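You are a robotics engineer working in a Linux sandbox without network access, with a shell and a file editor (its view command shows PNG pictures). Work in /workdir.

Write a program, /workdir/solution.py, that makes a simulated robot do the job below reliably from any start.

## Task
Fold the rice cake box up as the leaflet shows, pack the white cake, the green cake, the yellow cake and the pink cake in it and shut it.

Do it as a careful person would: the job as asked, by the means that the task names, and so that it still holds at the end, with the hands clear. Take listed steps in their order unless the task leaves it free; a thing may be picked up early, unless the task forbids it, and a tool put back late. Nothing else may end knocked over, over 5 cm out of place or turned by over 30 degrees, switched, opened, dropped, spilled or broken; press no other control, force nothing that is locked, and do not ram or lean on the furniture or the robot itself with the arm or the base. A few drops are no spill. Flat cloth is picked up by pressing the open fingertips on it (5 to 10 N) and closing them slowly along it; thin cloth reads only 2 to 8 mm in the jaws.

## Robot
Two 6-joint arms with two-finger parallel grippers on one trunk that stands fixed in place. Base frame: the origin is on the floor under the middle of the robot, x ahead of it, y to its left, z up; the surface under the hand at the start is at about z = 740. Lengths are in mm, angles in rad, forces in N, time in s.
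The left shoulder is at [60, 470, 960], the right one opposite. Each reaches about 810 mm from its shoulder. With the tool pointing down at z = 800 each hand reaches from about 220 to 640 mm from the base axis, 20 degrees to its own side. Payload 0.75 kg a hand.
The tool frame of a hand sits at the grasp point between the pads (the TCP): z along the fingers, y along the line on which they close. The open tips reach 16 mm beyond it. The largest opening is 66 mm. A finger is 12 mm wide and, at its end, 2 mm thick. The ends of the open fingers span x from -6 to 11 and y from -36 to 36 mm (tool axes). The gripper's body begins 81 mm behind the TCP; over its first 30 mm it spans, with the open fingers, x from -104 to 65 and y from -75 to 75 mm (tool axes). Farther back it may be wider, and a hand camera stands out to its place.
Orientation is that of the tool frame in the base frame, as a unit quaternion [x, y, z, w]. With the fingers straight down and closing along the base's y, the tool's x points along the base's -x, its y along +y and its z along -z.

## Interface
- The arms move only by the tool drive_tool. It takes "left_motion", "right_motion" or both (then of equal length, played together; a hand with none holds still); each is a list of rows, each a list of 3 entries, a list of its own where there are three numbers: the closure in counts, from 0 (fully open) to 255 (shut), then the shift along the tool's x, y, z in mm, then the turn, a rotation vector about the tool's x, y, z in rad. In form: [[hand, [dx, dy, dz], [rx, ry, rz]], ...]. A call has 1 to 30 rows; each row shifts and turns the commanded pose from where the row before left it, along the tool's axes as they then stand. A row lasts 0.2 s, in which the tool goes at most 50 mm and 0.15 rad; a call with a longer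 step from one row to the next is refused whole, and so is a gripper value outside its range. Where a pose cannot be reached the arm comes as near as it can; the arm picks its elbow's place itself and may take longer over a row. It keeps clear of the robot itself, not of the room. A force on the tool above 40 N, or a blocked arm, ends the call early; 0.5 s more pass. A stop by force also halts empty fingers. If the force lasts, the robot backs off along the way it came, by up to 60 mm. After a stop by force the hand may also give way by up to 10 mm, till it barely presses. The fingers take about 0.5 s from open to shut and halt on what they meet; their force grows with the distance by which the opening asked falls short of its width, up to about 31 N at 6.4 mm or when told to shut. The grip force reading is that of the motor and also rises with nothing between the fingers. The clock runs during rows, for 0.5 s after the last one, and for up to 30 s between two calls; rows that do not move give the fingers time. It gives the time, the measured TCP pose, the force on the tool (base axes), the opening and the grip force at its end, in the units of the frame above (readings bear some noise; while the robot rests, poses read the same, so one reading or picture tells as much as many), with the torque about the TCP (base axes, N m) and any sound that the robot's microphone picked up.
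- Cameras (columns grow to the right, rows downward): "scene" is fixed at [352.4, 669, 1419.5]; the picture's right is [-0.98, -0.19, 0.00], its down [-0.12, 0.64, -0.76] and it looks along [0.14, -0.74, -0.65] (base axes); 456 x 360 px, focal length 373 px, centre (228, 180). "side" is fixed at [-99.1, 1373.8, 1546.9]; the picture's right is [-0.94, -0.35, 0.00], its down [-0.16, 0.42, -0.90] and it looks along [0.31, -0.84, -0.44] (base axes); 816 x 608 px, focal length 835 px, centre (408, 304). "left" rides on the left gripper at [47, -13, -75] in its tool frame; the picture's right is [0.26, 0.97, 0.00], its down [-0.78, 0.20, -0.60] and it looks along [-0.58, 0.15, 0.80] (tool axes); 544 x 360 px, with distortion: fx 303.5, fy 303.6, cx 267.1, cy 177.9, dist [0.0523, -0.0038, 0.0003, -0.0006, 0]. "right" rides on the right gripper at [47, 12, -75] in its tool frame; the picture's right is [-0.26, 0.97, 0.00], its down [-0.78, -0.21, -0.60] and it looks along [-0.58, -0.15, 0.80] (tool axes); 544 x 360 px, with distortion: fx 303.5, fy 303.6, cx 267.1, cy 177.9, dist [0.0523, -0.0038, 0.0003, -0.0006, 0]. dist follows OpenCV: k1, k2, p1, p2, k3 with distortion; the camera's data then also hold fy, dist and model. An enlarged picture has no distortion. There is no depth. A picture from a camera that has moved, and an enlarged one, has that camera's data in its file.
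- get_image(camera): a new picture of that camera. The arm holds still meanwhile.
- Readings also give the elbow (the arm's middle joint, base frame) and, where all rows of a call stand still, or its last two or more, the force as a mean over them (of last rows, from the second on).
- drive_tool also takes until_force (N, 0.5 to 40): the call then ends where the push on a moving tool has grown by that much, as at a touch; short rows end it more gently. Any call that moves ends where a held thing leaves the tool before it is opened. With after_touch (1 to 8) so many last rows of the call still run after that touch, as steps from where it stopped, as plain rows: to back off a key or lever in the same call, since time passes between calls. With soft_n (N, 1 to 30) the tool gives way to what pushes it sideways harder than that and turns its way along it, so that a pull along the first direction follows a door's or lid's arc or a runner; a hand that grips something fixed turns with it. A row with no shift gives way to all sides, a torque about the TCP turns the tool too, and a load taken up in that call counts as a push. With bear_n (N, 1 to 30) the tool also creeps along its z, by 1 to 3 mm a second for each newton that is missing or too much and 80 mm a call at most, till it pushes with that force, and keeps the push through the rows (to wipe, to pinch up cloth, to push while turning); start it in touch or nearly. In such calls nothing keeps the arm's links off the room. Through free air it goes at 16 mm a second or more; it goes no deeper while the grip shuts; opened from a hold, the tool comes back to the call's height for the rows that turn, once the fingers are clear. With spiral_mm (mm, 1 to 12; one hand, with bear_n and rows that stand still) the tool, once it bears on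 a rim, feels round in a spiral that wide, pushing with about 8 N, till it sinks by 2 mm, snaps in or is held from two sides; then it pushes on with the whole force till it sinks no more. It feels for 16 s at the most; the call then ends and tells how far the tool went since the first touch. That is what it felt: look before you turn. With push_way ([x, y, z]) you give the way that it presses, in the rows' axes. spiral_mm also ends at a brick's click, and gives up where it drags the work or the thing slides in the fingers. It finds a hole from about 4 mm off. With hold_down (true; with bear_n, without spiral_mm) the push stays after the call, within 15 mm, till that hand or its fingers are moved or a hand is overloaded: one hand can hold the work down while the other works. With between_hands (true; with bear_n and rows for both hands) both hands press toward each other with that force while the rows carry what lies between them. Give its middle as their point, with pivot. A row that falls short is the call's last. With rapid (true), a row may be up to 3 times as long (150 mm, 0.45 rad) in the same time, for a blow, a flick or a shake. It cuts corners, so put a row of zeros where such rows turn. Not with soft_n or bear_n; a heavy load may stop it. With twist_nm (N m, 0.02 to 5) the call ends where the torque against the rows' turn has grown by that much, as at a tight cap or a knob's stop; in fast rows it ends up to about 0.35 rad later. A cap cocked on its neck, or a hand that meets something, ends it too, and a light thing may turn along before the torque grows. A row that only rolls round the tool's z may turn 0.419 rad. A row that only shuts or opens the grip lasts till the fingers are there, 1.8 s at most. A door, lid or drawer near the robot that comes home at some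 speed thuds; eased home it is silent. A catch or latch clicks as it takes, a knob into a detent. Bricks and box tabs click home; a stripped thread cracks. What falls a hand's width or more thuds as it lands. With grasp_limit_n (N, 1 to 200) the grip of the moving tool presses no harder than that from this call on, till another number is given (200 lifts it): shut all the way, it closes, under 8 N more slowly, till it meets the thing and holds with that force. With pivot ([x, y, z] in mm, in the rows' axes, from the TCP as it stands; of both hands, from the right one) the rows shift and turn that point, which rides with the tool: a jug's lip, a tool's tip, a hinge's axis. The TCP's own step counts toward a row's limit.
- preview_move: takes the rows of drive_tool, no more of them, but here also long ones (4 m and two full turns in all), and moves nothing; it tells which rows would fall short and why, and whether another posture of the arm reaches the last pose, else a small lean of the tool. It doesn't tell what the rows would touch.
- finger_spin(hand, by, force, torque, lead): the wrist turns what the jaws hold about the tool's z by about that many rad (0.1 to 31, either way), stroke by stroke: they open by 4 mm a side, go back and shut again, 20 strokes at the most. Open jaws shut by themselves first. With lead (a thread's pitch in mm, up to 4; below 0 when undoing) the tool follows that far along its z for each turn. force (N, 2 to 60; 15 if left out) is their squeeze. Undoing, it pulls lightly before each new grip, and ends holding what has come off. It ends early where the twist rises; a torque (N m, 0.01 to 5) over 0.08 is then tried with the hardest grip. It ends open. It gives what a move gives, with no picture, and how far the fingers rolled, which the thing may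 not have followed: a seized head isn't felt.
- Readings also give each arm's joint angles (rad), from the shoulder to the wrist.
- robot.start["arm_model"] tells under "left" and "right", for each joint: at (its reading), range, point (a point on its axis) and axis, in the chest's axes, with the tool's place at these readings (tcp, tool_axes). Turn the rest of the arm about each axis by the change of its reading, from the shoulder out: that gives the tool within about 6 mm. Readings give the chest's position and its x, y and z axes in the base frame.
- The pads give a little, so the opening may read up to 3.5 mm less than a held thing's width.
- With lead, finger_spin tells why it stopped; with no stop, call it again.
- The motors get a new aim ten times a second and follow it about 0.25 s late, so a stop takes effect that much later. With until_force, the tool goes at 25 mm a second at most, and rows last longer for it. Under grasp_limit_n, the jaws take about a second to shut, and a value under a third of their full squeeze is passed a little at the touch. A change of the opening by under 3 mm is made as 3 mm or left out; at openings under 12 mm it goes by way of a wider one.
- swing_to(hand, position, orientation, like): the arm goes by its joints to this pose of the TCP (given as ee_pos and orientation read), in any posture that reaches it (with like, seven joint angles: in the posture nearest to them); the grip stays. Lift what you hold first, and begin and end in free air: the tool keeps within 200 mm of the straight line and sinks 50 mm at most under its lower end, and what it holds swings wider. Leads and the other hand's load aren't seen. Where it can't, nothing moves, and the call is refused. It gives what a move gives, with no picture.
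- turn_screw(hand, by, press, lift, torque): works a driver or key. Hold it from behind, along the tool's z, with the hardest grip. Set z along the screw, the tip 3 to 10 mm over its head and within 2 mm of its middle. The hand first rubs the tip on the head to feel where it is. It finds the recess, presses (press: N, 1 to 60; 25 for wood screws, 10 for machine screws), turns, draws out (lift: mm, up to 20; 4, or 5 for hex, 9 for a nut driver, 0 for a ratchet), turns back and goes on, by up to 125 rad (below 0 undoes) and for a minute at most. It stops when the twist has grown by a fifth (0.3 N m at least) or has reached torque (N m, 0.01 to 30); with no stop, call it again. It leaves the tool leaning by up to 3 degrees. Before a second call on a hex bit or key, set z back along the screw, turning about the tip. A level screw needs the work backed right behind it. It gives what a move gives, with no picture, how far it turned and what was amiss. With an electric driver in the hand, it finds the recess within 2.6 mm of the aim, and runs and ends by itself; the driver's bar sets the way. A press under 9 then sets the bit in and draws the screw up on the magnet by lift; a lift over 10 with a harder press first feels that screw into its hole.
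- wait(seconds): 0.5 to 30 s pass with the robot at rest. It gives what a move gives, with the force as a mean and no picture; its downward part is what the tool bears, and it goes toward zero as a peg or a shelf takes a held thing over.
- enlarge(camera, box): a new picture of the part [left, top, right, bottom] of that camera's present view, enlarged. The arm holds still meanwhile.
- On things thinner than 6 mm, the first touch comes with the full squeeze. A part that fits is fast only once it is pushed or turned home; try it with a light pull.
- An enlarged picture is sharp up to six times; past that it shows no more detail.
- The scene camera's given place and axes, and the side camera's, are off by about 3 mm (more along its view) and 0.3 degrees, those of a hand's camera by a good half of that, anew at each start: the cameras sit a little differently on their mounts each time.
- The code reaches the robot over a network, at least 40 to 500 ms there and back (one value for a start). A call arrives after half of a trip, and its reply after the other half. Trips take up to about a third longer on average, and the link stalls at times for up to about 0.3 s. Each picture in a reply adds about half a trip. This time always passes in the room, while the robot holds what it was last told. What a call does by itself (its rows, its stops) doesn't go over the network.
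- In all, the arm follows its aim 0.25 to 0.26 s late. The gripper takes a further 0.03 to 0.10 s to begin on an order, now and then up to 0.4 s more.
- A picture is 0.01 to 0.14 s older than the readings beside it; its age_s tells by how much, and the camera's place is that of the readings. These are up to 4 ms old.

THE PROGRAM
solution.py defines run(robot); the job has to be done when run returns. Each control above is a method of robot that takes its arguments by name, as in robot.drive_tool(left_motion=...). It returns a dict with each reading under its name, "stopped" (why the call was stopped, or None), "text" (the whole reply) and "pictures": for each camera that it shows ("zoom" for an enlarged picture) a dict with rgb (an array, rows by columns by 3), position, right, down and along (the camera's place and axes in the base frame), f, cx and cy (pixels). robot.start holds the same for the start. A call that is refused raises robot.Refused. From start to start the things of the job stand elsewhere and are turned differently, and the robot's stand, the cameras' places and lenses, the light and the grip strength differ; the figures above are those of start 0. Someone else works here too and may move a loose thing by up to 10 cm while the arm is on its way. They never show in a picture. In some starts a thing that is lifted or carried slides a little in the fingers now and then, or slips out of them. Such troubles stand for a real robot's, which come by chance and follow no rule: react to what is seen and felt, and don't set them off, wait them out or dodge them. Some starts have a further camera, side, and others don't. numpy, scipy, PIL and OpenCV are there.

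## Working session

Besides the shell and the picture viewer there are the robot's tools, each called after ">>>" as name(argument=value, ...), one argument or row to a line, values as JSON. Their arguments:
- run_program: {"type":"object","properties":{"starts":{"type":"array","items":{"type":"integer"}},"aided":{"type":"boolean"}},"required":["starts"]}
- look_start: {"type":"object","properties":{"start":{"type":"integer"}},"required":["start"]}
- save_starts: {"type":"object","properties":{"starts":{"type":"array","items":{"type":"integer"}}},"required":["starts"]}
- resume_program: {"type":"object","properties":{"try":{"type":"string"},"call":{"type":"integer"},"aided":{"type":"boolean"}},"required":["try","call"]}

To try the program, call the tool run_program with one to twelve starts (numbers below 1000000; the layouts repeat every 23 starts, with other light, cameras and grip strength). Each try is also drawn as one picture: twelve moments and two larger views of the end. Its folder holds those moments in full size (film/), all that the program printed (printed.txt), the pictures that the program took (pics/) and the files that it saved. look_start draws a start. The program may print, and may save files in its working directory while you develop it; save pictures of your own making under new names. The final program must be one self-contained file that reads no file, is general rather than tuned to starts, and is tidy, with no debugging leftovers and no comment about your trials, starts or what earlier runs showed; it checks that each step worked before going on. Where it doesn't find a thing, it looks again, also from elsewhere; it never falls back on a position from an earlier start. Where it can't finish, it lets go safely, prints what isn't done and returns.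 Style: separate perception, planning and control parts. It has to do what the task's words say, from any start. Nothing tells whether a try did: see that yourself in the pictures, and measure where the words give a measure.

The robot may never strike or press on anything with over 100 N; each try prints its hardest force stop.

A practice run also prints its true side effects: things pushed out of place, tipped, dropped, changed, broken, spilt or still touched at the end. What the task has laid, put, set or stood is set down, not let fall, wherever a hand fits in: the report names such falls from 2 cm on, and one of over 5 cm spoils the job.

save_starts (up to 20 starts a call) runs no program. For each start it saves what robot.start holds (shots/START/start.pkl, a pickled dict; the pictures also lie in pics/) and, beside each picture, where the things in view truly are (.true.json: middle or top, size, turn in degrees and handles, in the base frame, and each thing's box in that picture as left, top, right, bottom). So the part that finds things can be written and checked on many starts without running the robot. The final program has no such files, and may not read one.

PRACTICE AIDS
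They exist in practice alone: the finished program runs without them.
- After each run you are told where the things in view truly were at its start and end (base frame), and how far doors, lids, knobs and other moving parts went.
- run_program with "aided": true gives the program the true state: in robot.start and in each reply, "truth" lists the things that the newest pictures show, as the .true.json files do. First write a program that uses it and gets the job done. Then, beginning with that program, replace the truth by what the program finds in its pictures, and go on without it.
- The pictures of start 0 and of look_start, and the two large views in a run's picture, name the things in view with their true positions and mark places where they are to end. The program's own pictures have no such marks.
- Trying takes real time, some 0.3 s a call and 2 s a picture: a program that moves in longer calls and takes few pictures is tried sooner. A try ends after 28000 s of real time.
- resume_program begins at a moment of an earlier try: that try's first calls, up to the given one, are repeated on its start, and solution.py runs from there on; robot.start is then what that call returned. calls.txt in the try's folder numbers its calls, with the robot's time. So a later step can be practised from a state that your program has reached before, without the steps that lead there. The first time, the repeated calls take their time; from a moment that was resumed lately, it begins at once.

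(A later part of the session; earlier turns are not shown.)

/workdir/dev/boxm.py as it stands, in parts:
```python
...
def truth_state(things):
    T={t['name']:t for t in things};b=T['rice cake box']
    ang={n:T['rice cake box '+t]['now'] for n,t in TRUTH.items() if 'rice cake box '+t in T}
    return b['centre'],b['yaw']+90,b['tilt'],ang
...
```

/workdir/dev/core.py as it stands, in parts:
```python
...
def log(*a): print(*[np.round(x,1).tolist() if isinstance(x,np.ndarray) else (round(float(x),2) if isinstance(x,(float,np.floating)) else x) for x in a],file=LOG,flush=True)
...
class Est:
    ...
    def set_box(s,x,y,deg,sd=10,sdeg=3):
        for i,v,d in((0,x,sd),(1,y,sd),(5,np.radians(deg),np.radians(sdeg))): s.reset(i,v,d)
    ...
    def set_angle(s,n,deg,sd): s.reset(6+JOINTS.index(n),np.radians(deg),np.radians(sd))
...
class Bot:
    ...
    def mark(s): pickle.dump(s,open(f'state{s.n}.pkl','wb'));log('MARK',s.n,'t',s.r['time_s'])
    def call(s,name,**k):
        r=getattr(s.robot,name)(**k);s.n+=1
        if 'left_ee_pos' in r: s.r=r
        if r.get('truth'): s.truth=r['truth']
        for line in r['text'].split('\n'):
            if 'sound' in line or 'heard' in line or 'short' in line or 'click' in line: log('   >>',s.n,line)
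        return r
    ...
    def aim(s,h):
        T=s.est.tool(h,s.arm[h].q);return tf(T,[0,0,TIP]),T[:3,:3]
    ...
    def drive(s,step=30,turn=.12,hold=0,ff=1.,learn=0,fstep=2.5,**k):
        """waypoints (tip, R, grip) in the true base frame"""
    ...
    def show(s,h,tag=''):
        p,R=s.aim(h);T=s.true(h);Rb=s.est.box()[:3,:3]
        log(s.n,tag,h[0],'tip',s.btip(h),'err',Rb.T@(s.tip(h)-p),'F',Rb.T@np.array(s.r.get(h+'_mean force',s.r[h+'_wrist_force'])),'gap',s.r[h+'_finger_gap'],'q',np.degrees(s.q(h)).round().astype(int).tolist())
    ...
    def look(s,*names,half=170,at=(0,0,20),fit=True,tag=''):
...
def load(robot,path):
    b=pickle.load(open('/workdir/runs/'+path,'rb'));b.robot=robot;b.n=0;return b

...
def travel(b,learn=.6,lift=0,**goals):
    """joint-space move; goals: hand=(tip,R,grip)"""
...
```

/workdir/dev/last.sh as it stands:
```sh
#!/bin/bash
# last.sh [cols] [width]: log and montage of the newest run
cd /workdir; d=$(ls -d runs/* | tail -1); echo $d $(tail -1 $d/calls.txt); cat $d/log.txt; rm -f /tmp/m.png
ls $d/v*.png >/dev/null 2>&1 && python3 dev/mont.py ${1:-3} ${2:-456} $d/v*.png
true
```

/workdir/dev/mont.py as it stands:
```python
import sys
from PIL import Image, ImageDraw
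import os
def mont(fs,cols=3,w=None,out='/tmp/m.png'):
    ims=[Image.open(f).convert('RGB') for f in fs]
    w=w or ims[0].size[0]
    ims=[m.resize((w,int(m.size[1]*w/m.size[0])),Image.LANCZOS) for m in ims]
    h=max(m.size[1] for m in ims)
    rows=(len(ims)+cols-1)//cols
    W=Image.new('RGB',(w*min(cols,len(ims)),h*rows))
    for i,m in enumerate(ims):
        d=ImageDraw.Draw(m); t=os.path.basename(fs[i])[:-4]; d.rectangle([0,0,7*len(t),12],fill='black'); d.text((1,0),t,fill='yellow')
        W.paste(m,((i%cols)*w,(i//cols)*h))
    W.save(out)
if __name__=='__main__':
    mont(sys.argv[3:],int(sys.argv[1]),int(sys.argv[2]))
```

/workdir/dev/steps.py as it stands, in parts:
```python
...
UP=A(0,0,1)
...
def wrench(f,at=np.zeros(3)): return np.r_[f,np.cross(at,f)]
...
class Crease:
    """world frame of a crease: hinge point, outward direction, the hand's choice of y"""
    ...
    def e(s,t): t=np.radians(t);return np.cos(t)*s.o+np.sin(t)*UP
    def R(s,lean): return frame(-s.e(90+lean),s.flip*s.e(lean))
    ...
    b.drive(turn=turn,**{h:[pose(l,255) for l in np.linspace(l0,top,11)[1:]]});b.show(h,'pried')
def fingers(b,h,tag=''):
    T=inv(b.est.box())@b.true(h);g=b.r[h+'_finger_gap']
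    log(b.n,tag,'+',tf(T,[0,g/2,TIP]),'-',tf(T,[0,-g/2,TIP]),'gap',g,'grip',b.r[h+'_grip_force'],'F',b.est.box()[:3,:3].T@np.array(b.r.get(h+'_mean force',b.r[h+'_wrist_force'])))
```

>>> resume_program(
  try="016_start1",
  call=24,
  aided=true,
)

```text
start 1: the program ran to its end; ended at 60 s after 16 calls; force stops 0; side effects: cake box is still touched; picture: runs/017_start1/film.png
truly, at the start (base frame, mm): rice cake box middle [379.0, 185.0, 741.0], turned -81.0 degrees; white cake middle [490.0, -224.0, 767.0], turned 96.0 degrees; rice cake box inside top [380.0, 185.0, 743.0], turned -81.0 degrees; green cake middle [477.0, -129.0, 767.0], turned 104.0 degrees; yellow cake middle [395.0, -237.0, 767.0], turned 92.0 degrees; pink cake middle [381.0, -142.0, 767.0], turned 100.0 degrees; cake board middle [436.0, -183.0, 746.0], turned 98.0 degrees; rice cake box right front ear middle [290.0, 59.0, 741.0], turned to -0.0 degrees (shut 90.0, open 0.0); rice cake box wall top middle [246.0, 164.0, 741.0], turned to -0.0 degrees (shut 90.0, open 0.0); rice cake box front wall middle [274.0, 169.0, 741.0], turned to -0.0 degrees (shut 90.0, open 0.0); rice cake box inner wall middle [219.0, 160.0, 741.0], turned to -0.0 degrees (shut 90.0, open 0.0); rice cake box right side middle [396.0, 75.0, 741.0], turned to 0.0 degrees (shut 90.0, open 0.0); rice cake box left front ear middle [255.0, 278.0, 741.0], turned to -0.0 degrees (shut 90.0, open 0.0); rice cake box left side middle [362.0, 295.0, 741.0], turned to 0.0 degrees (shut 90.0, open 0.0); rice cake box right back ear middle [500.0, 92.0, 741.0], turned to 0.0 degrees (shut 90.0, open 0.0); rice cake box back wall middle [484.0, 202.0, 741.0], turned to -0.0 degrees (shut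 90.0, open 0.0)
truly, at the end (base frame, mm): rice cake box middle [374.0, 199.0, 741.0], turned -81.0 degrees; white cake middle [490.0, -224.0, 767.0], turned 96.0 degrees; rice cake box inside top [375.0, 199.0, 743.0], turned -81.0 degrees; green cake middle [477.0, -129.0, 767.0], turned 104.0 degrees; yellow cake middle [395.0, -237.0, 767.0], turned 92.0 degrees; pink cake middle [381.0, -142.0, 767.0], turned 100.0 degrees; rice cake box left side middle [357.0, 309.0, 742.0], turned to 1.8 degrees (shut 90.0, open 0.0); rice cake box left front ear middle [251.0, 292.0, 742.0], turned to 0.0 degrees (shut 90.0, open 0.0); rice cake box left back ear middle [462.0, 324.0, 742.0], turned to 0.1 degrees (shut 90.0, open 0.0); rice cake box front wall middle [269.0, 183.0, 742.0], turned to 0.0 degrees (shut 90.0, open 0.0); rice cake box back wall middle [479.0, 215.0, 741.0], turned to 0.0 degrees (shut 90.0, open 0.0); rice cake box wall top middle [241.0, 179.0, 742.0], turned to -0.0 degrees (shut 90.0, open 0.0); rice cake box inner wall middle [214.0, 175.0, 742.0], turned to -0.0 degrees (shut 90.0, open 0.0); rice cake box right side middle [390.0, 89.0, 742.0], turned to 0.1 degrees (shut 90.0, open 0.0); rice cake box right front ear middle [284.0, 73.0, 742.0], turned to -0.0 degrees (shut 90.0, open 0.0); rice cake box left lid wing middle [567.0, 330.0, 742.0], turned to 0.0 degrees (shut 90.0, open 0.0)
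truly, parts that move: rice cake box right front ear turns from 90 (shut) to 0 (open) degrees: -0 at the start, -0 to -0 on the way, -0 at the end; rice cake box wall top turns from 90 (shut) to 0 (open) degrees: -0 at the start, -0 to -0 on the way, -0 at the end; rice cake box front wall turns from 90 (shut) to 0 (open) degrees: -0 at the start, -0 to 0.1 on the way, 0 at the end; rice cake box inner wall turns from 90 (shut) to 0 (open) degrees: -0 at the start, -0 to -0 on the way, -0 at the end; rice cake box right side turns from 90 (shut) to 0 (open) degrees: 0 at the start, 0 to 0.1 on the way, 0.1 at the end; rice cake box left front ear turns from 90 (shut) to 0 (open) degrees: -0 at the start, -0 to -0 on the way, 0 at the end; rice cake box left side turns from 90 (shut) to 0 (open) degrees: 0 at the start, 0 to 12.6 on the way, 1.8 at the end; rice cake box right back ear turns from 90 (shut) to 0 (open) degrees: 0 at the start, 0 to 0 on the way, 0 at the end
```

```bash
cd /workdir; dev/last.sh 3 400
```

```text
runs/017_start1 40 59.2 s enlarge
4 pressed + [-0.5, 140.5, -0.1] - [-1.7, 75.1, 2.7] gap 65.5 grip 0.0 F [1.6, -2.5, 24.1]
5 shut + [-0.2, 137.0, 0.0] - [-1.3, 77.0, 2.5] gap 60.1 grip 9.9 F [-3.7, 3.9, 23.9]
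6  TRUE [379.0, 187.0, 741.0] 9.0 0 
MARK 6 t 48.8
7 0 + [-0.3, 136.5, 3.9] - [-1.4, 76.4, 3.1] gap 60.1 grip 9.7 F [-4.6, 4.4, 24.9]
8  TRUE [379.0, 187.0, 741.0] 9.0 0 sideL=4
9 3 + [-0.4, 136.4, 7.0] - [-1.4, 76.8, 2.8] gap 59.8 grip 9.4 F [-3.9, 4.8, 25.5]
10  TRUE [379.0, 187.0, 741.0] 9.0 0 sideL=8
11 7 + [-0.1, 135.2, 11.0] - [-0.9, 76.1, 3.3] gap 59.6 grip 9.0 F [-6.1, 6.1, 25.6]
12  TRUE [379.0, 187.0, 741.0] 9.0 0 sideL=13
13 12 + [-1.1, 127.3, 13.9] - [-0.7, 77.0, 3.3] gap 51.4 grip 0.2 F [-1.5, 3.0, 20.9]
14  TRUE [379.0, 188.0, 741.0] 9.0 0 sideL=2
15 20 + [-3.8, 102.7, 9.2] - [-3.4, 85.3, 3.4] gap 18.3 grip 0.2 F [0.1, -1.6, 10.9]
16  TRUE [375.0, 197.0, 741.0] 9.0 0 sideL=2
```

View /tmp/m.png

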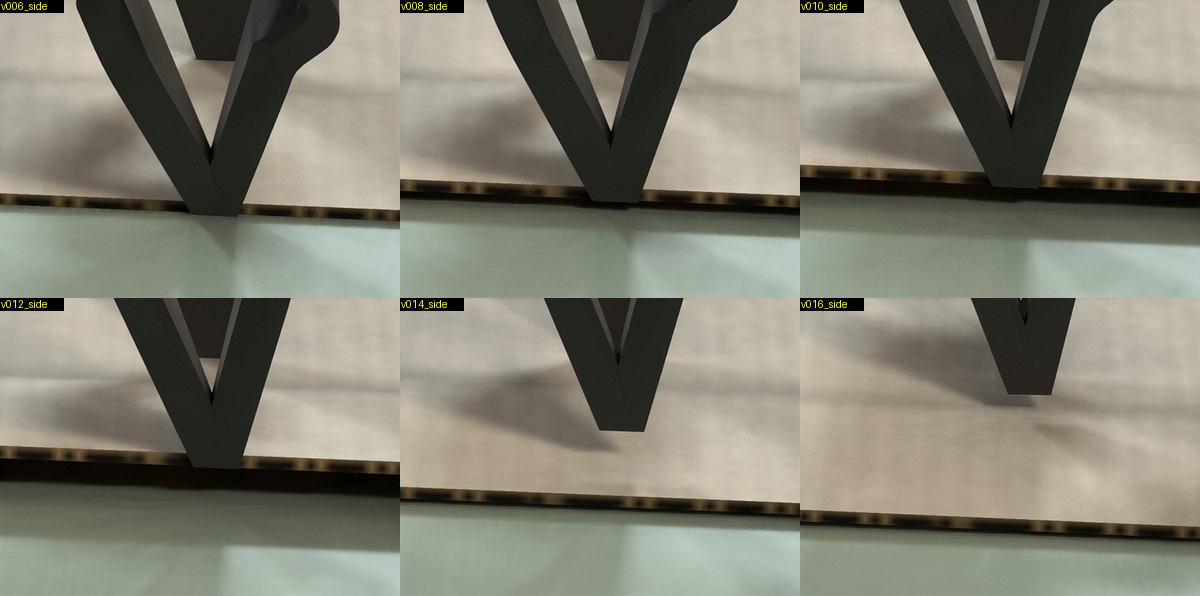

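```bash
cd /workdir; cat > solution.py <<'E'
import sys; sys.path.insert(0,'/workdir/dev')
from steps import *
def run(robot):
    b=load(robot,'017_start1/state6.pkl');e=b.est;h='left'
    c=Crease(b,(0,86.5),(0,1),49.3);d=12;N=18;S=12
    a=c.H-d*c.o+1.5*UP;l0=-3.
    gap=lambda l:c.r*np.sqrt(1-((1.5+d*np.sin(np.radians(l))+1.5)/c.r)**2)+d*np.cos(np.radians(l))
    pose=lambda l,g,k=1:(a+gap(l)/2*c.e(l),c.R(l),g,wrench(-N*UP,-k*gap(l)/2*c.e(l)))
    b.drive(turn=.149,**{h:[pose(l,255) for l in (3,11,19,27,35)]});fingers(b,h);b.look('side',at=(0,115,20),half=45,fit=False)
    for i in range(2):
        b.call('wait',seconds=1);fingers(b,h);b.look('side',at=(0,115,20),half=45,fit=False)
E
```

```text
(no output)
```

>>> resume_program(
  try="017_start1",
  call=30,
  aided=true,
)

```text
start 1: the program ran to its end; ended at 56 s after 6 calls; force stops 0; side effects: cake box is still touched; picture: runs/018_start1/film.png
truly, at the start (base frame, mm): rice cake box middle [379.0, 185.0, 741.0], turned -81.0 degrees; white cake middle [490.0, -224.0, 767.0], turned 96.0 degrees; rice cake box inside top [380.0, 185.0, 743.0], turned -81.0 degrees; green cake middle [477.0, -129.0, 767.0], turned 104.0 degrees; yellow cake middle [395.0, -237.0, 767.0], turned 92.0 degrees; pink cake middle [381.0, -142.0, 767.0], turned 100.0 degrees; cake board middle [436.0, -183.0, 746.0], turned 98.0 degrees; rice cake box right front ear middle [290.0, 59.0, 741.0], turned to -0.0 degrees (shut 90.0, open 0.0); rice cake box wall top middle [246.0, 164.0, 741.0], turned to -0.0 degrees (shut 90.0, open 0.0); rice cake box front wall middle [274.0, 169.0, 741.0], turned to -0.0 degrees (shut 90.0, open 0.0); rice cake box inner wall middle [219.0, 160.0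, 741.0], turned to -0.0 degrees (shut 90.0, open 0.0); rice cake box right side middle [396.0, 75.0, 741.0], turned to 0.0 degrees (shut 90.0, open 0.0); rice cake box left front ear middle [255.0, 278.0, 741.0], turned to -0.0 degrees (shut 90.0, open 0.0); rice cake box left side middle [362.0, 295.0, 741.0], turned to 0.0 degrees (shut 90.0, open 0.0); rice cake box right back ear middle [500.0, 92.0, 741.0], turned to 0.0 degrees (shut 90.0, open 0.0); rice cake box back wall middle [484.0, 202.0, 741.0], turned to -0.0 degrees (shut 90.0, open 0.0)
truly, at the end (base frame, mm): rice cake box middle [370.0, 193.0, 741.0], turned -81.0 degrees; white cake middle [490.0, -224.0, 767.0], turned 96.0 degrees; rice cake box inside top [372.0, 193.0, 743.0], turned -81.0 degrees; green cake middle [477.0, -129.0, 767.0], turned 104.0 degrees; yellow cake middle [395.0, -237.0, 767.0], turned 92.0 degrees; pink cake middle [381.0, -142.0, 767.0], turned 100.0 degrees; rice cake box left side middle [354.0, 303.0, 742.0], turned to 0.9 degrees (shut 90.0, open 0.0); rice cake box left front ear middle [247.0, 286.0, 742.0], turned to 0.0 degrees (shut 90.0, open 0.0); rice cake box left back ear middle [458.0, 319.0, 742.0], turned to 0.1 degrees (shut 90.0, open 0.0); rice cake box front wall middle [265.0, 177.0, 742.0], turned to 0.0 degrees (shut 90.0, open 0.0); rice cake box back wall middle [475.0, 209.0, 741.0], turned to 0.0 degrees (shut 90.0, open 0.0); rice cake box wall top middle [238.0, 173.0, 742.0], turned to -0.0 degrees (shut 90.0, open 0.0); rice cake box inner wall middle [211.0, 169.0, 742.0], turned to -0.0 degrees (shut 90.0, open 0.0); rice cake box right side middle [387.0, 83.0, 742.0], turned to 0.0 degrees (shut 90.0, open 0.0); rice cake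 box right front ear middle [281.0, 67.0, 742.0], turned to 0.1 degrees (shut 90.0, open 0.0); rice cake box right back ear middle [492.0, 99.0, 742.0], turned to 0.1 degrees (shut 90.0, open 0.0)
truly, parts that move: rice cake box right front ear turns from 90 (shut) to 0 (open) degrees: -0 at the start, -0 to 0.1 on the way, 0.1 at the end; rice cake box wall top turns from 90 (shut) to 0 (open) degrees: -0 at the start, -0 to -0 on the way, -0 at the end; rice cake box front wall turns from 90 (shut) to 0 (open) degrees: -0 at the start, -0 to 0.1 on the way, 0 at the end; rice cake box inner wall turns from 90 (shut) to 0 (open) degrees: -0 at the start, -0 to -0 on the way, -0 at the end; rice cake box right side turns from 90 (shut) to 0 (open) degrees: 0 at the start, 0 to 0 on the way, 0 at the end; rice cake box left front ear turns from 90 (shut) to 0 (open) degrees: -0 at the start, -0 to -0 on the way, 0 at the end; rice cake box left side turns from 90 (shut) to 0 (open) degrees: 0 at the start, 0 to 0.9 on the way, 0.9 at the end; rice cake box right back ear turns from 90 (shut) to 0 (open) degrees: 0 at the start, 0 to 0.1 on the way, 0.1 at the end
```

```bash
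cd /workdir; dev/last.sh 3 400
```

```text
runs/018_start1 36 56.0 s enlarge
1  + [-3.0, 109.7, 24.3] - [-1.3, 76.8, 3.7] gap 38.9 grip 0.0 F [1.7, 5.1, 21.7]
2  TRUE [378.0, 187.0, 741.0] 9.0 0 sideL=1
3  + [-10.9, 88.2, 3.2] - [-10.9, 88.2, 3.2] gap 0.0 grip 26.0 F [2.8, -1.3, 8.8]
4  TRUE [370.0, 193.0, 741.0] 9.0 0 sideL=1
5  + [-10.9, 88.2, 3.2] - [-10.9, 88.2, 3.2] gap 0.0 grip 25.7 F [5.4, -5.2, 7.2]
6  TRUE [370.0, 193.0, 741.0] 9.0 0 sideL=1
```

View /tmp/m.png

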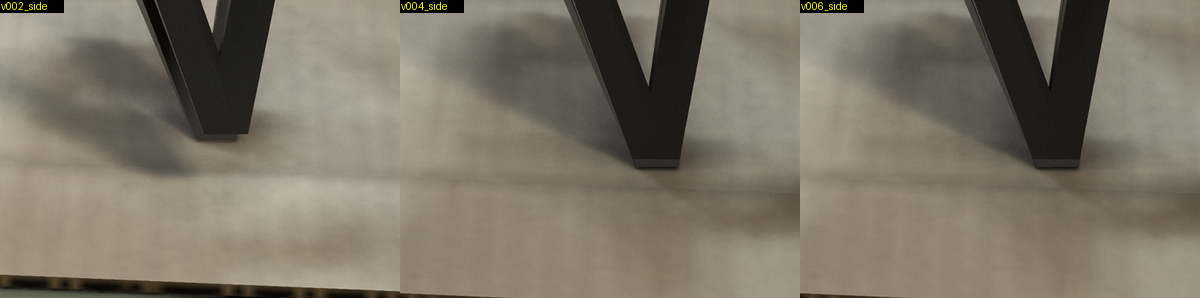

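```bash
cd /workdir; python3 - <<'E'
import cv2,numpy as np
L=[]
for n,(x,y) in zip((6,8,10,12),((218,208),(220,198),(218,182),(218,163))):
    im=cv2.imread(f'runs/017_start1/v{n:03d}_side.png');k=im.shape[1]/400;x=int(x*k);y=int(y*k);w=int(40*k)
    c=cv2.resize(im[y-w*3//4:y+w*3//4,x-w:x+w],(560,420),interpolation=cv2.INTER_CUBIC);L.append((255*(c/255.)**.5).astype('u1'))
cv2.imwrite('/tmp/m.png',np.vstack([np.hstack(L[:2]),np.hstack(L[2:])]));print(im.shape)
E
cat runs/014_start14/solution.py; cat runs/014_start14/log.txt
```

```text
(608, 816, 3)
import sys; sys.path.insert(0,'/workdir/dev')
from core import *
def run(robot):
    b=load(robot,'013_start14/state3.pkl');e=b.est
    RR=frame(b.D(0,.14,-.99),b.D(0,1,0))
    off=RR[:,1]*33
    H=(20,-84.5,1.5);O=(0,-1,0)
    b.drive(left=[(None,None,None,A(0,0,-16))],right=[(b.W(20,-142,2)+off,RR),(b.W(20,-140,0)+off,RR,None,A(0,0,-2)),(b.W(20,-134,0)+off,None,None,polar(b,0,O,-1,-2)),(None,None,None,polar(b,0,O,-8,-1))],step=4,fstep=2,hold=1);b.show('right')
    b.mark()
    b.drive(right=[(arc(b,H,O,[(t,49.3)])[0]+off,None,None,polar(b,t-5,O,-8,1.5)) for t in (8,16,24,32)],step=7);b.show('right');b.look('right',fit=False)
    b.drive(right=[(arc(b,H,O,[(t,49.3)])[0]+off,None,None,polar(b,t-5,O,-6,1.5)) for t in (40,48)],step=7);b.show('right');b.look('right',fit=False)
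    b.drive(right=[(None,None,None,0)],fstep=3);b.show('right');b.look('right',fit=False)
    b.drive(right=[(b.W(20,-150,35)+off,)]);b.show('right');b.look('right',fit=False)
    b.mark()
1  r tip [21.4, -99.5, 6.4] err [1.4, 1.8, 1.8] F [1.3, -19.3, 6.5] gap 66.0 q [52, 52, 65, 15, 59, 22]
MARK 1 t 43.8
2  r tip [20.5, -94.7, 27.2] err [0.5, -1.0, -5.0] F [0.2, -18.1, -1.7] gap 66.0 q [52, 50, 65, 16, 62, 23]
3  TRUE [292.0, 68.0, 741.0] 31.0 0 sideR=26
4  r tip [19.2, -83.4, 42.2] err [-0.8, 1.4, -0.5] F [-2.2, -13.5, 2.2] gap 66.0 q [54, 49, 63, 14, 65, 24]
5  TRUE [292.0, 68.0, 741.0] 31.0 0 sideR=50
6  r tip [18.5, -78.5, 45.3] err [-1.5, 6.3, 2.5] F [0.3, -0.4, -1.4] gap 66.0 q [55, 49, 62, 11, 65, 25]
7  TRUE [292.0, 68.0, 741.0] 31.0 0 sideR=23
8  r tip [18.7, -117.4, 34.6] err [-1.3, -0.1, -5.0] F [10.6, 4.0, -1.9] gap 66.0 q [51, 47, 68, 12, 61, 20]
9  TRUE [292.0, 68.0, 741.0] 31.0 0 sideR=23
MARK 9 t 49.6
```

View /tmp/m.png

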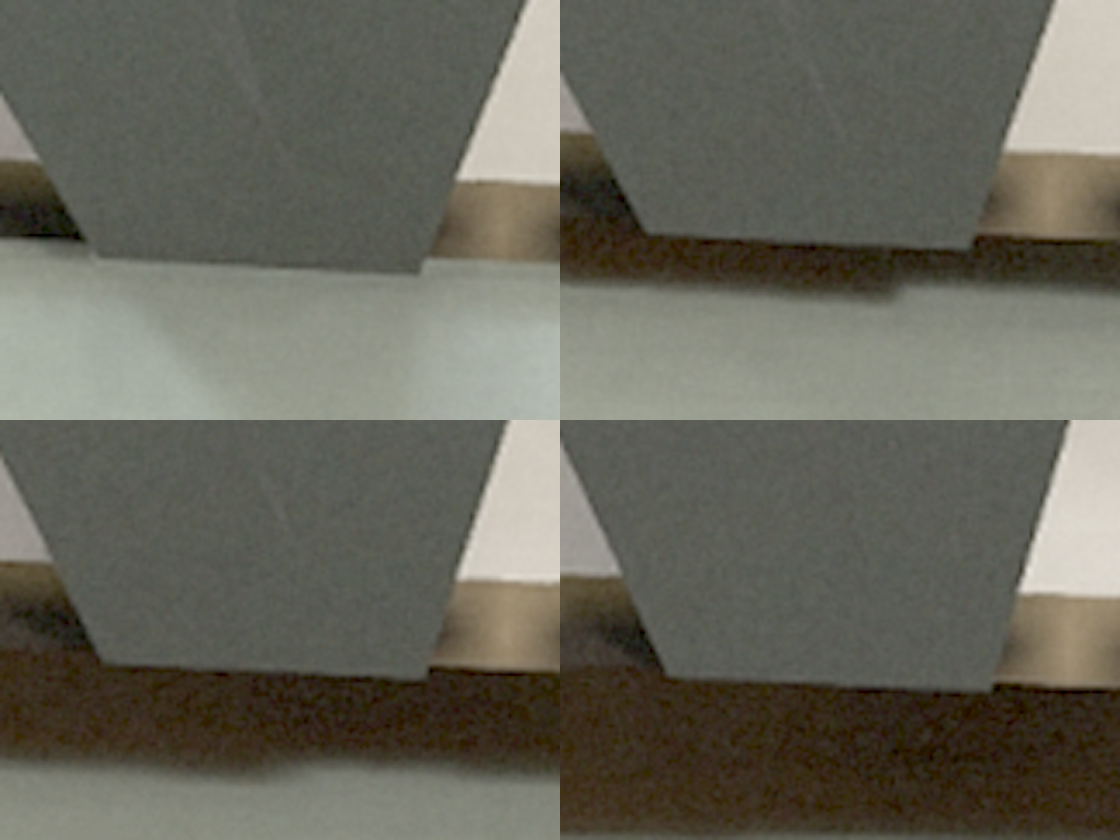

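```bash
cd /workdir; cat >> dev/steps.py <<'E'
def retruth(b,cam='side',**k):
    b.look(cam,fit=False,**k);c,yaw,_,ang=truth_state(b.truth['things'] if isinstance(b.truth,dict) else b.truth)
    e=b.est;d=np.radians(yaw)-e.x[5];e.set_box(c[0],c[1],yaw,2,1)
    for n,a in ang.items(): e.set_angle(n,a,1)
    return ang
E
cat > solution.py <<'E'
import sys; sys.path.insert(0,'/workdir/dev')
from steps import *
def run(robot):
    b=load(robot,'016_start1/state24.pkl');e=b.est;h='left'
    for N,S,d,l0 in((10,4,12,-3),(26,22,12,-3),(18,7,12,-6)):
        c=Crease(b,(0,86.5),(0,1),49.3)
        a=c.H-d*c.o+1.5*UP;mid=a+33*c.e(l0)
        travel(b,lift=0,**{h:(mid+20*UP,c.R(l0),0)})
        b.drive(learn=.8,**{h:[(mid+8*UP,)]});b.drive(learn=.8,**{h:[(mid+6*UP,)]})
        gap=lambda l:c.r*np.sqrt(1-((1.5+d*np.sin(np.radians(l))+1.5)/c.r)**2)+d*np.cos(np.radians(l))
        pose=lambda l,g,k=1:(a+gap(l)/2*c.e(l),c.R(l),g,wrench(-N*UP,-k*gap(l)/2*c.e(l)))
        b.drive(step=4,fstep=4,**{h:[(mid,),(mid,None,None,wrench(-N*UP,-20*c.o))]});fingers(b,h,'pressed')
        b.arm[h].grip=255;b.drive(hold=5,grasp_limit_n=S,**{h:[pose(l0,255,.8)]});fingers(b,h,'shut')
        for l in(3,6,8,10,12,15,20,26,33):
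            g0=b.r[h+'_finger_gap'];b.drive(turn=.12,**{h:[pose(l,255)]});fingers(b,h,l)
            if b.r[h+'_finger_gap']<g0-3.5: break
        b.arm[h].grip=40;b.drive(fstep=30,**{h:[(b.aim(h)[0]+15*UP,None,None,0),(b.aim(h)[0]+30*UP,None,0)]})
        ang=retruth(b)
        if ang['sideL']>8: break
E
```

```text
(no output)
```

>>> resume_program(
  try="016_start1",
  call=24,
  aided=true,
)

```text
start 1: the program ran to its end; ended at 88 s after 34 calls; force stops 2, the hardest at 40 N; side effects: none; picture: runs/019_start1/film.png
truly, at the start (base frame, mm): rice cake box middle [379.0, 185.0, 741.0], turned -81.0 degrees; white cake middle [490.0, -224.0, 767.0], turned 96.0 degrees; rice cake box inside top [380.0, 185.0, 743.0], turned -81.0 degrees; green cake middle [477.0, -129.0, 767.0], turned 104.0 degrees; yellow cake middle [395.0, -237.0, 767.0], turned 92.0 degrees; pink cake middle [381.0, -142.0, 767.0], turned 100.0 degrees; cake board middle [436.0, -183.0, 746.0], turned 98.0 degrees; rice cake box right front ear middle [290.0, 59.0, 741.0], turned to -0.0 degrees (shut 90.0, open 0.0); rice cake box wall top middle [246.0, 164.0, 741.0], turned to -0.0 degrees (shut 90.0, open 0.0); rice cake box front wall middle [274.0, 169.0, 741.0], turned to -0.0 degrees (shut 90.0, open 0.0); rice cake box inner wall middle [219.0, 160.0, 741.0], turned to -0.0 degrees (shut 90.0, open 0.0); rice cake box right side middle [396.0, 75.0, 741.0], turned to 0.0 degrees (shut 90.0, open 0.0); rice cake box left front ear middle [255.0, 278.0, 741.0], turned to -0.0 degrees (shut 90.0, open 0.0); rice cake box left side middle [362.0, 295.0, 741.0], turned to 0.0 degrees (shut 90.0, open 0.0); rice cake box right back ear middle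 [500.0, 92.0, 741.0], turned to 0.0 degrees (shut 90.0, open 0.0); rice cake box back wall middle [484.0, 202.0, 741.0], turned to -0.0 degrees (shut 90.0, open 0.0)
truly, at the end (base frame, mm): rice cake box middle [387.0, 167.0, 741.0], turned -80.0 degrees; white cake middle [490.0, -224.0, 767.0], turned 96.0 degrees; rice cake box inside top [389.0, 168.0, 743.0], turned -80.0 degrees; green cake middle [477.0, -129.0, 767.0], turned 104.0 degrees; yellow cake middle [395.0, -237.0, 767.0], turned 92.0 degrees; pink cake middle [381.0, -142.0, 767.0], turned 100.0 degrees; rice cake box left side middle [367.0, 277.0, 744.0], turned to 6.5 degrees (shut 90.0, open 0.0); rice cake box left front ear middle [262.0, 257.0, 744.0], turned to 0.2 degrees (shut 90.0, open 0.0); rice cake box left back ear middle [471.0, 295.0, 745.0], turned to 0.7 degrees (shut 90.0, open 0.0); rice cake box front wall middle [283.0, 148.0, 742.0], turned to 0.0 degrees (shut 90.0, open 0.0); rice cake box back wall middle [492.0, 187.0, 742.0], turned to 0.2 degrees (shut 90.0, open 0.0); rice cake box wall top middle [256.0, 143.0, 742.0], turned to -0.0 degrees (shut 90.0, open 0.0); rice cake box inner wall middle [229.0, 138.0, 742.0], turned to -0.0 degrees (shut 90.0, open 0.0); rice cake box left lid wing middle [576.0, 305.0, 742.0], turned to 0.8 degrees (shut 90.0, open 0.0); rice cake box right side middle [408.0, 58.0, 742.0], turned to 0.0 degrees (shut 90.0, open 0.0); cake board middle [436.0, -183.0, 746.0], turned 98.0 degrees
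truly, parts that move: rice cake box right front ear turns from 90 (shut) to 0 (open) degrees: -0 at the start, -0 to -0 on the way, 0 at the end; rice cake box wall top turns from 90 (shut) to 0 (open) degrees: -0 at the start, -0 to -0 on the way, -0 at the end; rice cake box front wall turns from 90 (shut) to 0 (open) degrees: -0 at the start, -0 to 0.2 on the way, 0 at the end; rice cake box inner wall turns from 90 (shut) to 0 (open) degrees: -0 at the start, -0 to -0 on the way, -0 at the end; rice cake box right side turns from 90 (shut) to 0 (open) degrees: 0 at the start, 0 to 0.1 on the way, 0 at the end; rice cake box left front ear turns from 90 (shut) to 0 (open) degrees: -0 at the start, -0 to 0.3 on the way, 0.2 at the end; rice cake box left side turns from 90 (shut) to 0 (open) degrees: 0 at the start, 0 to 25.6 on the way, 6.5 at the end; rice cake box right back ear turns from 90 (shut) to 0 (open) degrees: 0 at the start, 0 to 0 on the way, 0 at the end
```

```bash
cd /workdir; dev/last.sh 3 400
```

```text
runs/019_start1 58 88.1 s enlarge
4 pressed + [0.3, 140.4, -0.1] - [-0.6, 74.8, 2.7] gap 65.7 grip 0.0 F [-3.3, 1.5, 17.5]
5 shut + [0.2, 136.4, 0.6] - [-0.4, 75.6, 2.8] gap 60.9 grip 4.0 F [-5.5, 4.9, 18.1]
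6 3 + [0.3, 136.2, 6.9] - [-0.4, 75.7, 3.1] gap 60.7 grip 3.4 F [-6.1, 5.0, 16.9]
7 6 + [0.5, 135.2, 10.4] - [0.2, 74.9, 3.5] gap 60.7 grip 2.8 F [-7.2, 6.3, 16.7]
8 8 + [0.4, 122.8, 9.8] - [0.4, 76.9, 3.2] gap 46.4 grip 0.2 F [-5.0, 1.1, 12.0]
10  TRUE [381.0, 183.0, 742.0] 9.0 0 
14 pressed + [-0.6, 143.1, 0.0] - [-1.4, 77.7, 2.5] gap 65.5 grip 0.0 F [3.4, -3.1, 28.1]
15 shut + [0.1, 136.9, 0.9] - [-0.9, 78.9, 2.7] gap 58.0 grip 19.7 F [-3.6, 3.5, 28.2]
16 3 + [0.2, 136.1, 6.8] - [-0.9, 78.4, 2.9] gap 57.8 grip 19.1 F [-5.1, 5.1, 30.0]
17 6 + [0.1, 135.3, 10.1] - [-1.0, 78.4, 3.3] gap 57.3 grip 18.1 F [-4.1, 5.4, 28.8]
18 8 + [0.1, 135.4, 11.6] - [-1.0, 78.8, 3.0] gap 57.3 grip 17.8 F [-4.1, 7.7, 28.7]
19 10 + [0.0, 134.8, 13.4] - [-0.9, 78.9, 2.8] gap 56.9 grip 19.5 F [-4.5, 7.7, 28.7]
20 12 + [-0.3, 134.8, 15.1] - [-1.0, 79.5, 2.7] gap 56.7 grip 17.8 F [-4.5, 8.9, 29.1]
21 15 + [-0.7, 133.2, 17.9] - [-0.7, 79.1, 3.1] gap 56.1 grip 19.4 F [-4.7, 11.3, 30.1]
22 20 + [-0.8, 131.3, 21.9] - [-0.7, 79.0, 3.5] gap 55.4 grip 17.3 F [-6.1, 14.2, 35.2]
STOP 23 stopped in row 1 (left hand): the force on the tool passed its limit at 40 N (the readings are from after the stop); the commanded pose is now the measured one
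23 26 + [-1.7, 128.4, 23.0] - [-0.7, 78.1, 3.4] gap 54.0 grip 0.0 F [1.3, -4.3, 2.6]
24 33 + [-7.2, 102.1, 3.0] - [-7.2, 102.1, 3.0] gap 0.0 grip 11.1 F [0.2, 9.1, 16.9]
26  TRUE [385.0, 173.0, 742.0] 10.0 0 sideL=6 bearL=1 wingL=1
30 pressed + [-2.9, 144.4, 0.4] - [-4.4, 78.7, 5.8] gap 65.9 grip 0.7 F [-6.6, 6.2, 36.9]
STOP 31 stopped in row 2 (left hand): the force on the tool passed its limit at 40 N (the readings are from after the stop); the commanded pose is now the measured one
31 shut + [-3.3, 144.2, -0.2] - [-4.8, 83.5, 4.1] gap 60.9 grip 1.9 F [1.3, -0.0, 5.8]
32 3 + [-2.0, 135.2, 6.0] - [-3.1, 89.2, 2.6] gap 46.2 grip 6.4 F [-7.8, 8.8, 25.8]
34  TRUE [387.0, 167.0, 741.0] 10.0 0 sideL=6 bearL=1 wingL=1
```

```bash
cd /workdir; sed -i "s/def fingers(b,h,tag=''):/def fingers(b,h,tag=''):\n    tag=(tag,(b.est.box()[:3,:3].T@np.array(b.r[h+'_ft_torque'])*1000).round().astype(int).tolist())/" dev/steps.py
cat > solution.py <<'E'
import sys; sys.path.insert(0,'/workdir/dev')
from steps import *
def run(robot):
    b=load(robot,'017_start1/state6.pkl');e=b.est;h='left'
    c=Crease(b,(0,86.5),(0,1),49.3);d=12;N=18;S=12
    a=c.H-d*c.o+1.5*UP;l0=-3.
    gap=lambda l:c.r*np.sqrt(1-((1.5+d*np.sin(np.radians(l))+1.5)/c.r)**2)+d*np.cos(np.radians(l))
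    pose=lambda l,g,k=1:(a+gap(l)/2*c.e(l),c.R(l),g,wrench(-N*UP,-k*gap(l)/2*c.e(l)))
    for l in(2,5,7,8,9,10,11,12,14):
        g0=b.r[h+'_finger_gap'];b.drive(turn=.12,**{h:[pose(l,255)]});fingers(b,h,l)
        if l>4: b.look('side',at=(0,137,12),half=12,fit=False)
        if b.r[h+'_finger_gap']<g0-3.5: break
    log(robot.start['text'])
E
```

```text
(no output)
```

>>> resume_program(
  try="017_start1",
  call=30,
  aided=true,
)

```text
start 1: the program ran to its end; ended at 66 s after 17 calls; force stops 0; side effects: cake box is still touched; picture: runs/020_start1/film.png
truly, at the start (base frame, mm): rice cake box middle [379.0, 185.0, 741.0], turned -81.0 degrees; white cake middle [490.0, -224.0, 767.0], turned 96.0 degrees; rice cake box inside top [380.0, 185.0, 743.0], turned -81.0 degrees; green cake middle [477.0, -129.0, 767.0], turned 104.0 degrees; yellow cake middle [395.0, -237.0, 767.0], turned 92.0 degrees; pink cake middle [381.0, -142.0, 767.0], turned 100.0 degrees; cake board middle [436.0, -183.0, 746.0], turned 98.0 degrees; rice cake box right front ear middle [290.0, 59.0, 741.0], turned to -0.0 degrees (shut 90.0, open 0.0); rice cake box wall top middle [246.0, 164.0, 741.0], turned to -0.0 degrees (shut 90.0, open 0.0); rice cake box front wall middle [274.0, 169.0, 741.0], turned to -0.0 degrees (shut 90.0, open 0.0); rice cake box inner wall middle [219.0, 160.0, 741.0], turned to -0.0 degrees (shut 90.0, open 0.0); rice cake box right side middle [396.0, 75.0, 741.0], turned to 0.0 degrees (shut 90.0, open 0.0); rice cake box left front ear middle [255.0, 278.0, 741.0], turned to -0.0 degrees (shut 90.0, open 0.0); rice cake box left side middle [362.0, 295.0, 741.0], turned to 0.0 degrees (shut 90.0, open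 0.0); rice cake box right back ear middle [500.0, 92.0, 741.0], turned to 0.0 degrees (shut 90.0, open 0.0); rice cake box back wall middle [484.0, 202.0, 741.0], turned to -0.0 degrees (shut 90.0, open 0.0)
truly, at the end (base frame, mm): rice cake box middle [378.0, 190.0, 741.0], turned -81.0 degrees; white cake middle [490.0, -224.0, 767.0], turned 96.0 degrees; green cake middle [477.0, -129.0, 767.0], turned 104.0 degrees; yellow cake middle [395.0, -237.0, 767.0], turned 92.0 degrees; pink cake middle [381.0, -142.0, 767.0], turned 100.0 degrees; rice cake box left side middle [360.0, 300.0, 743.0], turned to 2.4 degrees (shut 90.0, open 0.0); rice cake box left front ear middle [254.0, 283.0, 743.0], turned to 0.0 degrees (shut 90.0, open 0.0); rice cake box left back ear middle [465.0, 316.0, 743.0], turned to 0.1 degrees (shut 90.0, open 0.0); rice cake box front wall middle [273.0, 174.0, 742.0], turned to -0.0 degrees (shut 90.0, open 0.0); rice cake box back wall middle [483.0, 207.0, 741.0], turned to 0.1 degrees (shut 90.0, open 0.0); rice cake box wall top middle [245.0, 170.0, 742.0], turned to -0.0 degrees (shut 90.0, open 0.0); rice cake box inner wall middle [218.0, 165.0, 742.0], turned to -0.0 degrees (shut 90.0, open 0.0); rice cake box right side middle [395.0, 81.0, 742.0], turned to 0.0 degrees (shut 90.0, open 0.0); rice cake box left lid wing middle [570.0, 323.0, 742.0], turned to 0.0 degrees (shut 90.0, open 0.0); rice cake box right front ear middle [289.0, 64.0, 742.0], turned to -0.0 degrees (shut 90.0, open 0.0); rice cake box right back ear middle [499.0, 97.0, 742.0], turned to 0.1 degrees (shut 90.0, open 0.0)
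truly, parts that move: rice cake box right front ear turns from 90 (shut) to 0 (open) degrees: -0 at the start, -0 to -0 on the way, -0 at the end; rice cake box wall top turns from 90 (shut) to 0 (open) degrees: -0 at the start, -0 to -0 on the way, -0 at the end; rice cake box front wall turns from 90 (shut) to 0 (open) degrees: -0 at the start, -0 to -0 on the way, -0 at the end; rice cake box inner wall turns from 90 (shut) to 0 (open) degrees: -0 at the start, -0 to -0 on the way, -0 at the end; rice cake box right side turns from 90 (shut) to 0 (open) degrees: 0 at the start, 0 to 0 on the way, 0 at the end; rice cake box left front ear turns from 90 (shut) to 0 (open) degrees: -0 at the start, -0 to -0 on the way, 0 at the end; rice cake box left side turns from 90 (shut) to 0 (open) degrees: 0 at the start, 0 to 17 on the way, 2.4 at the end; rice cake box right back ear turns from 90 (shut) to 0 (open) degrees: 0 at the start, 0 to 0.1 on the way, 0.1 at the end
```

```bash
cd /workdir; dev/last.sh 4 280 | cut -c1-220 | head -24
```

```text
runs/020_start1 47 65.7 s enlarge
1 (2, [-899, 77, -260]) + [-0.7, 137.1, 5.3] - [-1.6, 77.1, 2.6] gap 60.1 grip 9.2 F [-4.8, 4.4, 24.4]
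2 (5, [-789, 0, -330]) + [0.1, 136.0, 9.2] - [-0.8, 76.7, 3.3] gap 59.6 grip 9.7 F [-5.0, 4.0, 23.1]
3  TRUE [379.0, 187.0, 741.0] 9.0 0 sideL=10
4 (7, [-919, 10, -490]) + [-0.4, 135.8, 10.9] - [-1.2, 77.0, 2.9] gap 59.4 grip 10.7 F [-4.6, 6.0, 25.0]
5  TRUE [379.0, 187.0, 741.0] 9.0 0 sideL=13
6 (8, [-890, 5, -480]) + [-0.6, 135.4, 11.8] - [-1.3, 76.7, 2.9] gap 59.4 grip 10.2 F [-4.5, 6.0, 23.7]
7  TRUE [379.0, 187.0, 741.0] 9.0 0 sideL=14
8 (9, [-933, 52, -310]) + [-0.5, 135.6, 12.5] - [-0.9, 77.2, 2.7] gap 59.2 grip 10.0 F [-5.2, 5.8, 24.7]
9  TRUE [379.0, 187.0, 741.0] 9.0 0 sideL=14
10 (10, [-880, 4, -490]) + [-0.6, 135.5, 13.3] - [-0.8, 77.2, 3.0] gap 59.2 grip 10.0 F [-4.7, 6.6, 25.4]
11  TRUE [379.0, 187.0, 741.0] 9.0 0 sideL=15
12 (11, [-950, 75, -320]) + [-0.8, 134.5, 14.4] - [-1.0, 76.6, 2.8] gap 59.0 grip 9.8 F [-4.8, 4.5, 24.9]
13  TRUE [379.0, 187.0, 741.0] 9.0 0 sideL=16
14 (12, [-837, 17, -440]) + [-1.3, 134.3, 15.4] - [-1.1, 76.6, 3.1] gap 59.0 grip 9.9 F [-4.4, 6.7, 22.9]
15  TRUE [379.0, 186.0, 741.0] 9.0 0 sideL=17
16 (14, [-382, -113, -140]) + [-2.3, 119.7, 12.5] - [-1.7, 79.2, 2.9] gap 41.6 grip 0.0 F [-0.7, 0.5, 15.7]
17  TRUE [378.0, 190.0, 741.0] 9.0 0 sideL=2
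8.56 times; it has an f, cx and cy of its own
```

View /tmp/m.png

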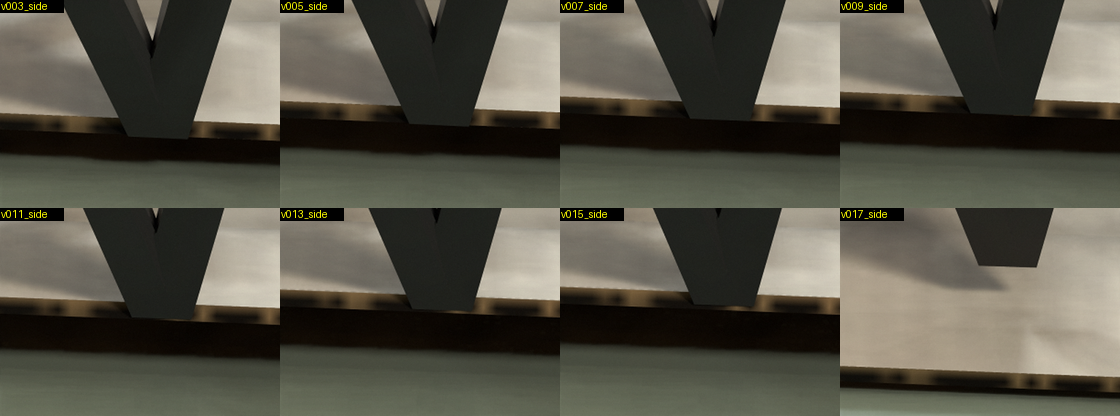

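```bash
cd /workdir; python3 - <<'E'
import numpy as np
np.set_printoptions(precision=1,suppress=True,linewidth=200)
D=np.loadtxt('runs/016_start1/servo.txt')
for r in D:
    q,lead,bias,f,qm=r[3:9],r[9:15],r[15:21],r[21:27],r[27:33]
    if np.abs(f).max()>0: continue
    print(int(r[0]),np.degrees(q).round(),'resid mrad',(qm-q+bias)*1000,'lead',np.sign(lead).astype(int))
E
```

```text
0 [40. 16. 96.  0. 67. 40.] resid mrad [-4.9 19.4 -7.3 -3.6  7.7 -6.8] lead [ 1  1 -1 -1 -1  1]
0 [ 47.  35.  79. -18.  87.  -7.] resid mrad [-1.4 15.7  2.6 -4.   2.5  0.8] lead [ 1  1 -1 -1  1 -1]
0 [  27.   28.   93.   35.   60. -118.] resid mrad [-2.6  9.8  9.2 -4.3 -3.2 -1.8] lead [-1  1 -1  1  1 -1]
0 [ 34.  33.  85.   4.  79. -62.] resid mrad [-0.2 13.2  5.2 -4.4 -2.4  1. ] lead [ 1  1 -1 -1  1  1]
0 [38. 36. 84. 14. 73. 68.] resid mrad [-3.1 18.6  6.1 -1.7 -4.1 -3.3] lead [ 1 -1  1  1 -1  1]
0 [ 12.  -8. 127.   4.  62.  16.] resid mrad [-15.5   5.9  12.6  -1.2 -11.  -12.5] lead [-1 -1  1 -1 -1 -1]
1 [63. 37. 65.  0. 58. 43.] resid mrad [  3.2  -1.3   4.5 -10.6   0.7  -2.5] lead [ 1  1 -1 -1 -1 -1]
1 [ 53.  38.  78.  33.  35. -54.] resid mrad [ -7.1  -9.8  18.6   4.7  -5.7 -12.7] lead [-1  1 -1  1  1 -1]
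1 [ 64.  39.  73. -25.  46. -49.] resid mrad [ 1.1 -7.4 18.5 -8.6 -1.8  6.5] lead [ 1  1  1 -1  1  1]
1 [ 67.  40.  85. -51.  16.  64.] resid mrad [ -2.5  -3.   16.9 -40.4  -6.6  32.7] lead [ 1  1  1 -1 -1  1]
1 [59. 43. 76. 21. 33. 51.] resid mrad [ -1.9 -10.1  14.7 -10.2  -0.4   0.9] lead [-1  1 -1  1  1  1]
1 [ 42.   4. 107.  -0.  68.  42.] resid mrad [ -7.1  -8.8  22.4   0.8 -18.3  -6.3] lead [-1 -1  1 -1  1 -1]
0 [ 28.  20. 120.   6.  40.  38.] resid mrad [ -8.    3.5   8.1   6.5  -1.2 -13.1] lead [ 1  1 -1  1 -1  1]
0 [ 28.  24. 121.   7.  36.  38.] resid mrad [ -3.5   8.9   5.    2.4  -4.9 -10.4] lead [ 1  1  1  1 -1 -1]
0 [ 28.  24. 121.   7.  36.  38.] resid mrad [ -1.7   8.3   5.    0.7  -5.3 -11.3] lead [ 1  1  1  1 -1 -1]
```

```bash
cd /workdir; cat > solution.py <<'E'
import sys; sys.path.insert(0,'/workdir/dev')
from steps import *
def run(robot):
    b=load(robot,'016_start1/state24.pkl');e=b.est;h='left'
    for name,hinge,out,r,N,S,d,l0 in(('sideL',(0,86.5),(0,1),49.3,18,18,12,-3),('sideR',(0,-86.5),(0,-1),49.3,16,14,12,-3),('wingL',(215,82),(0,1),41.6,16,14,19,-3)):
        c=Crease(b,hinge,out,r,out[1])
        a=c.H-d*c.o+1.5*UP;mid=a+33*c.e(l0)
        travel(b,lift=15,**{h:(mid+30*UP,c.R(l0),0)})
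        b.drive(learn=.8,**{h:[(mid+8*UP,)]});b.drive(learn=.8,**{h:[(mid+6*UP,)]})
        gap=lambda l:c.r*np.sqrt(1-((1.5+d*np.sin(np.radians(l))+1.5)/c.r)**2)+d*np.cos(np.radians(l))-2
        pose=lambda l,g,k=1:(a+gap(l)/2*c.e(l),c.R(l),g,wrench(-(N-4)*UP,-k*gap(l)/2*c.e(l)))
        b.drive(step=4,fstep=4,**{h:[(mid,),(mid,None,None,wrench(-(N-4)*UP,-20*c.o))]});fingers(b,h,'pressed')
        b.arm[h].grip=255;r=b.drive(hold=5,grasp_limit_n=S,bear_n=N,**{h:[pose(l0,255,.8)]});fingers(b,h,'shut');log(r['text'][:300])
        for l in(10,20,28,35):
            g0=b.r[h+'_finger_gap'];r=b.drive(turn=.05,bear_n=N,**{h:[pose(l,255)]});fingers(b,h,l)
            if b.r[h+'_finger_gap']<g0-5 or r['stopped']: break
        b.arm[h].grip=0;b.drive(hold=2,**{h:[(None,)]});b.drive(fstep=30,learn=1,**{h:[(b.aim(h)[0]+15*UP,None,None,0),(b.aim(h)[0]+40*UP,None,0)]});b.show(h)
        ang=retruth(b,half=300);b.mark()
E
python3 dev/dry.py 2>&1 | tail -5
```

```text
                 ~~~^^^^^^^
  File "/workdir/dev/core.py", line 186, in drive
    if e>3: raise RuntimeError(f'unreachable {h} {T[:3,3].round()} {e:.0f} {np.degrees(qn).round()}')
            ^^^^^^^^^^^^^^^^^^^^^^^^^^^^^^^^^^^^^^^^^^^^^^^^^^^^^^^^^^^^^^^^^^^^^^^^^^^^^^^^^^^^^^^^^
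RuntimeError: unreachable left [579. 297. 770.] 19 [ 24.  68.  31. -18.  97.  38.]
```

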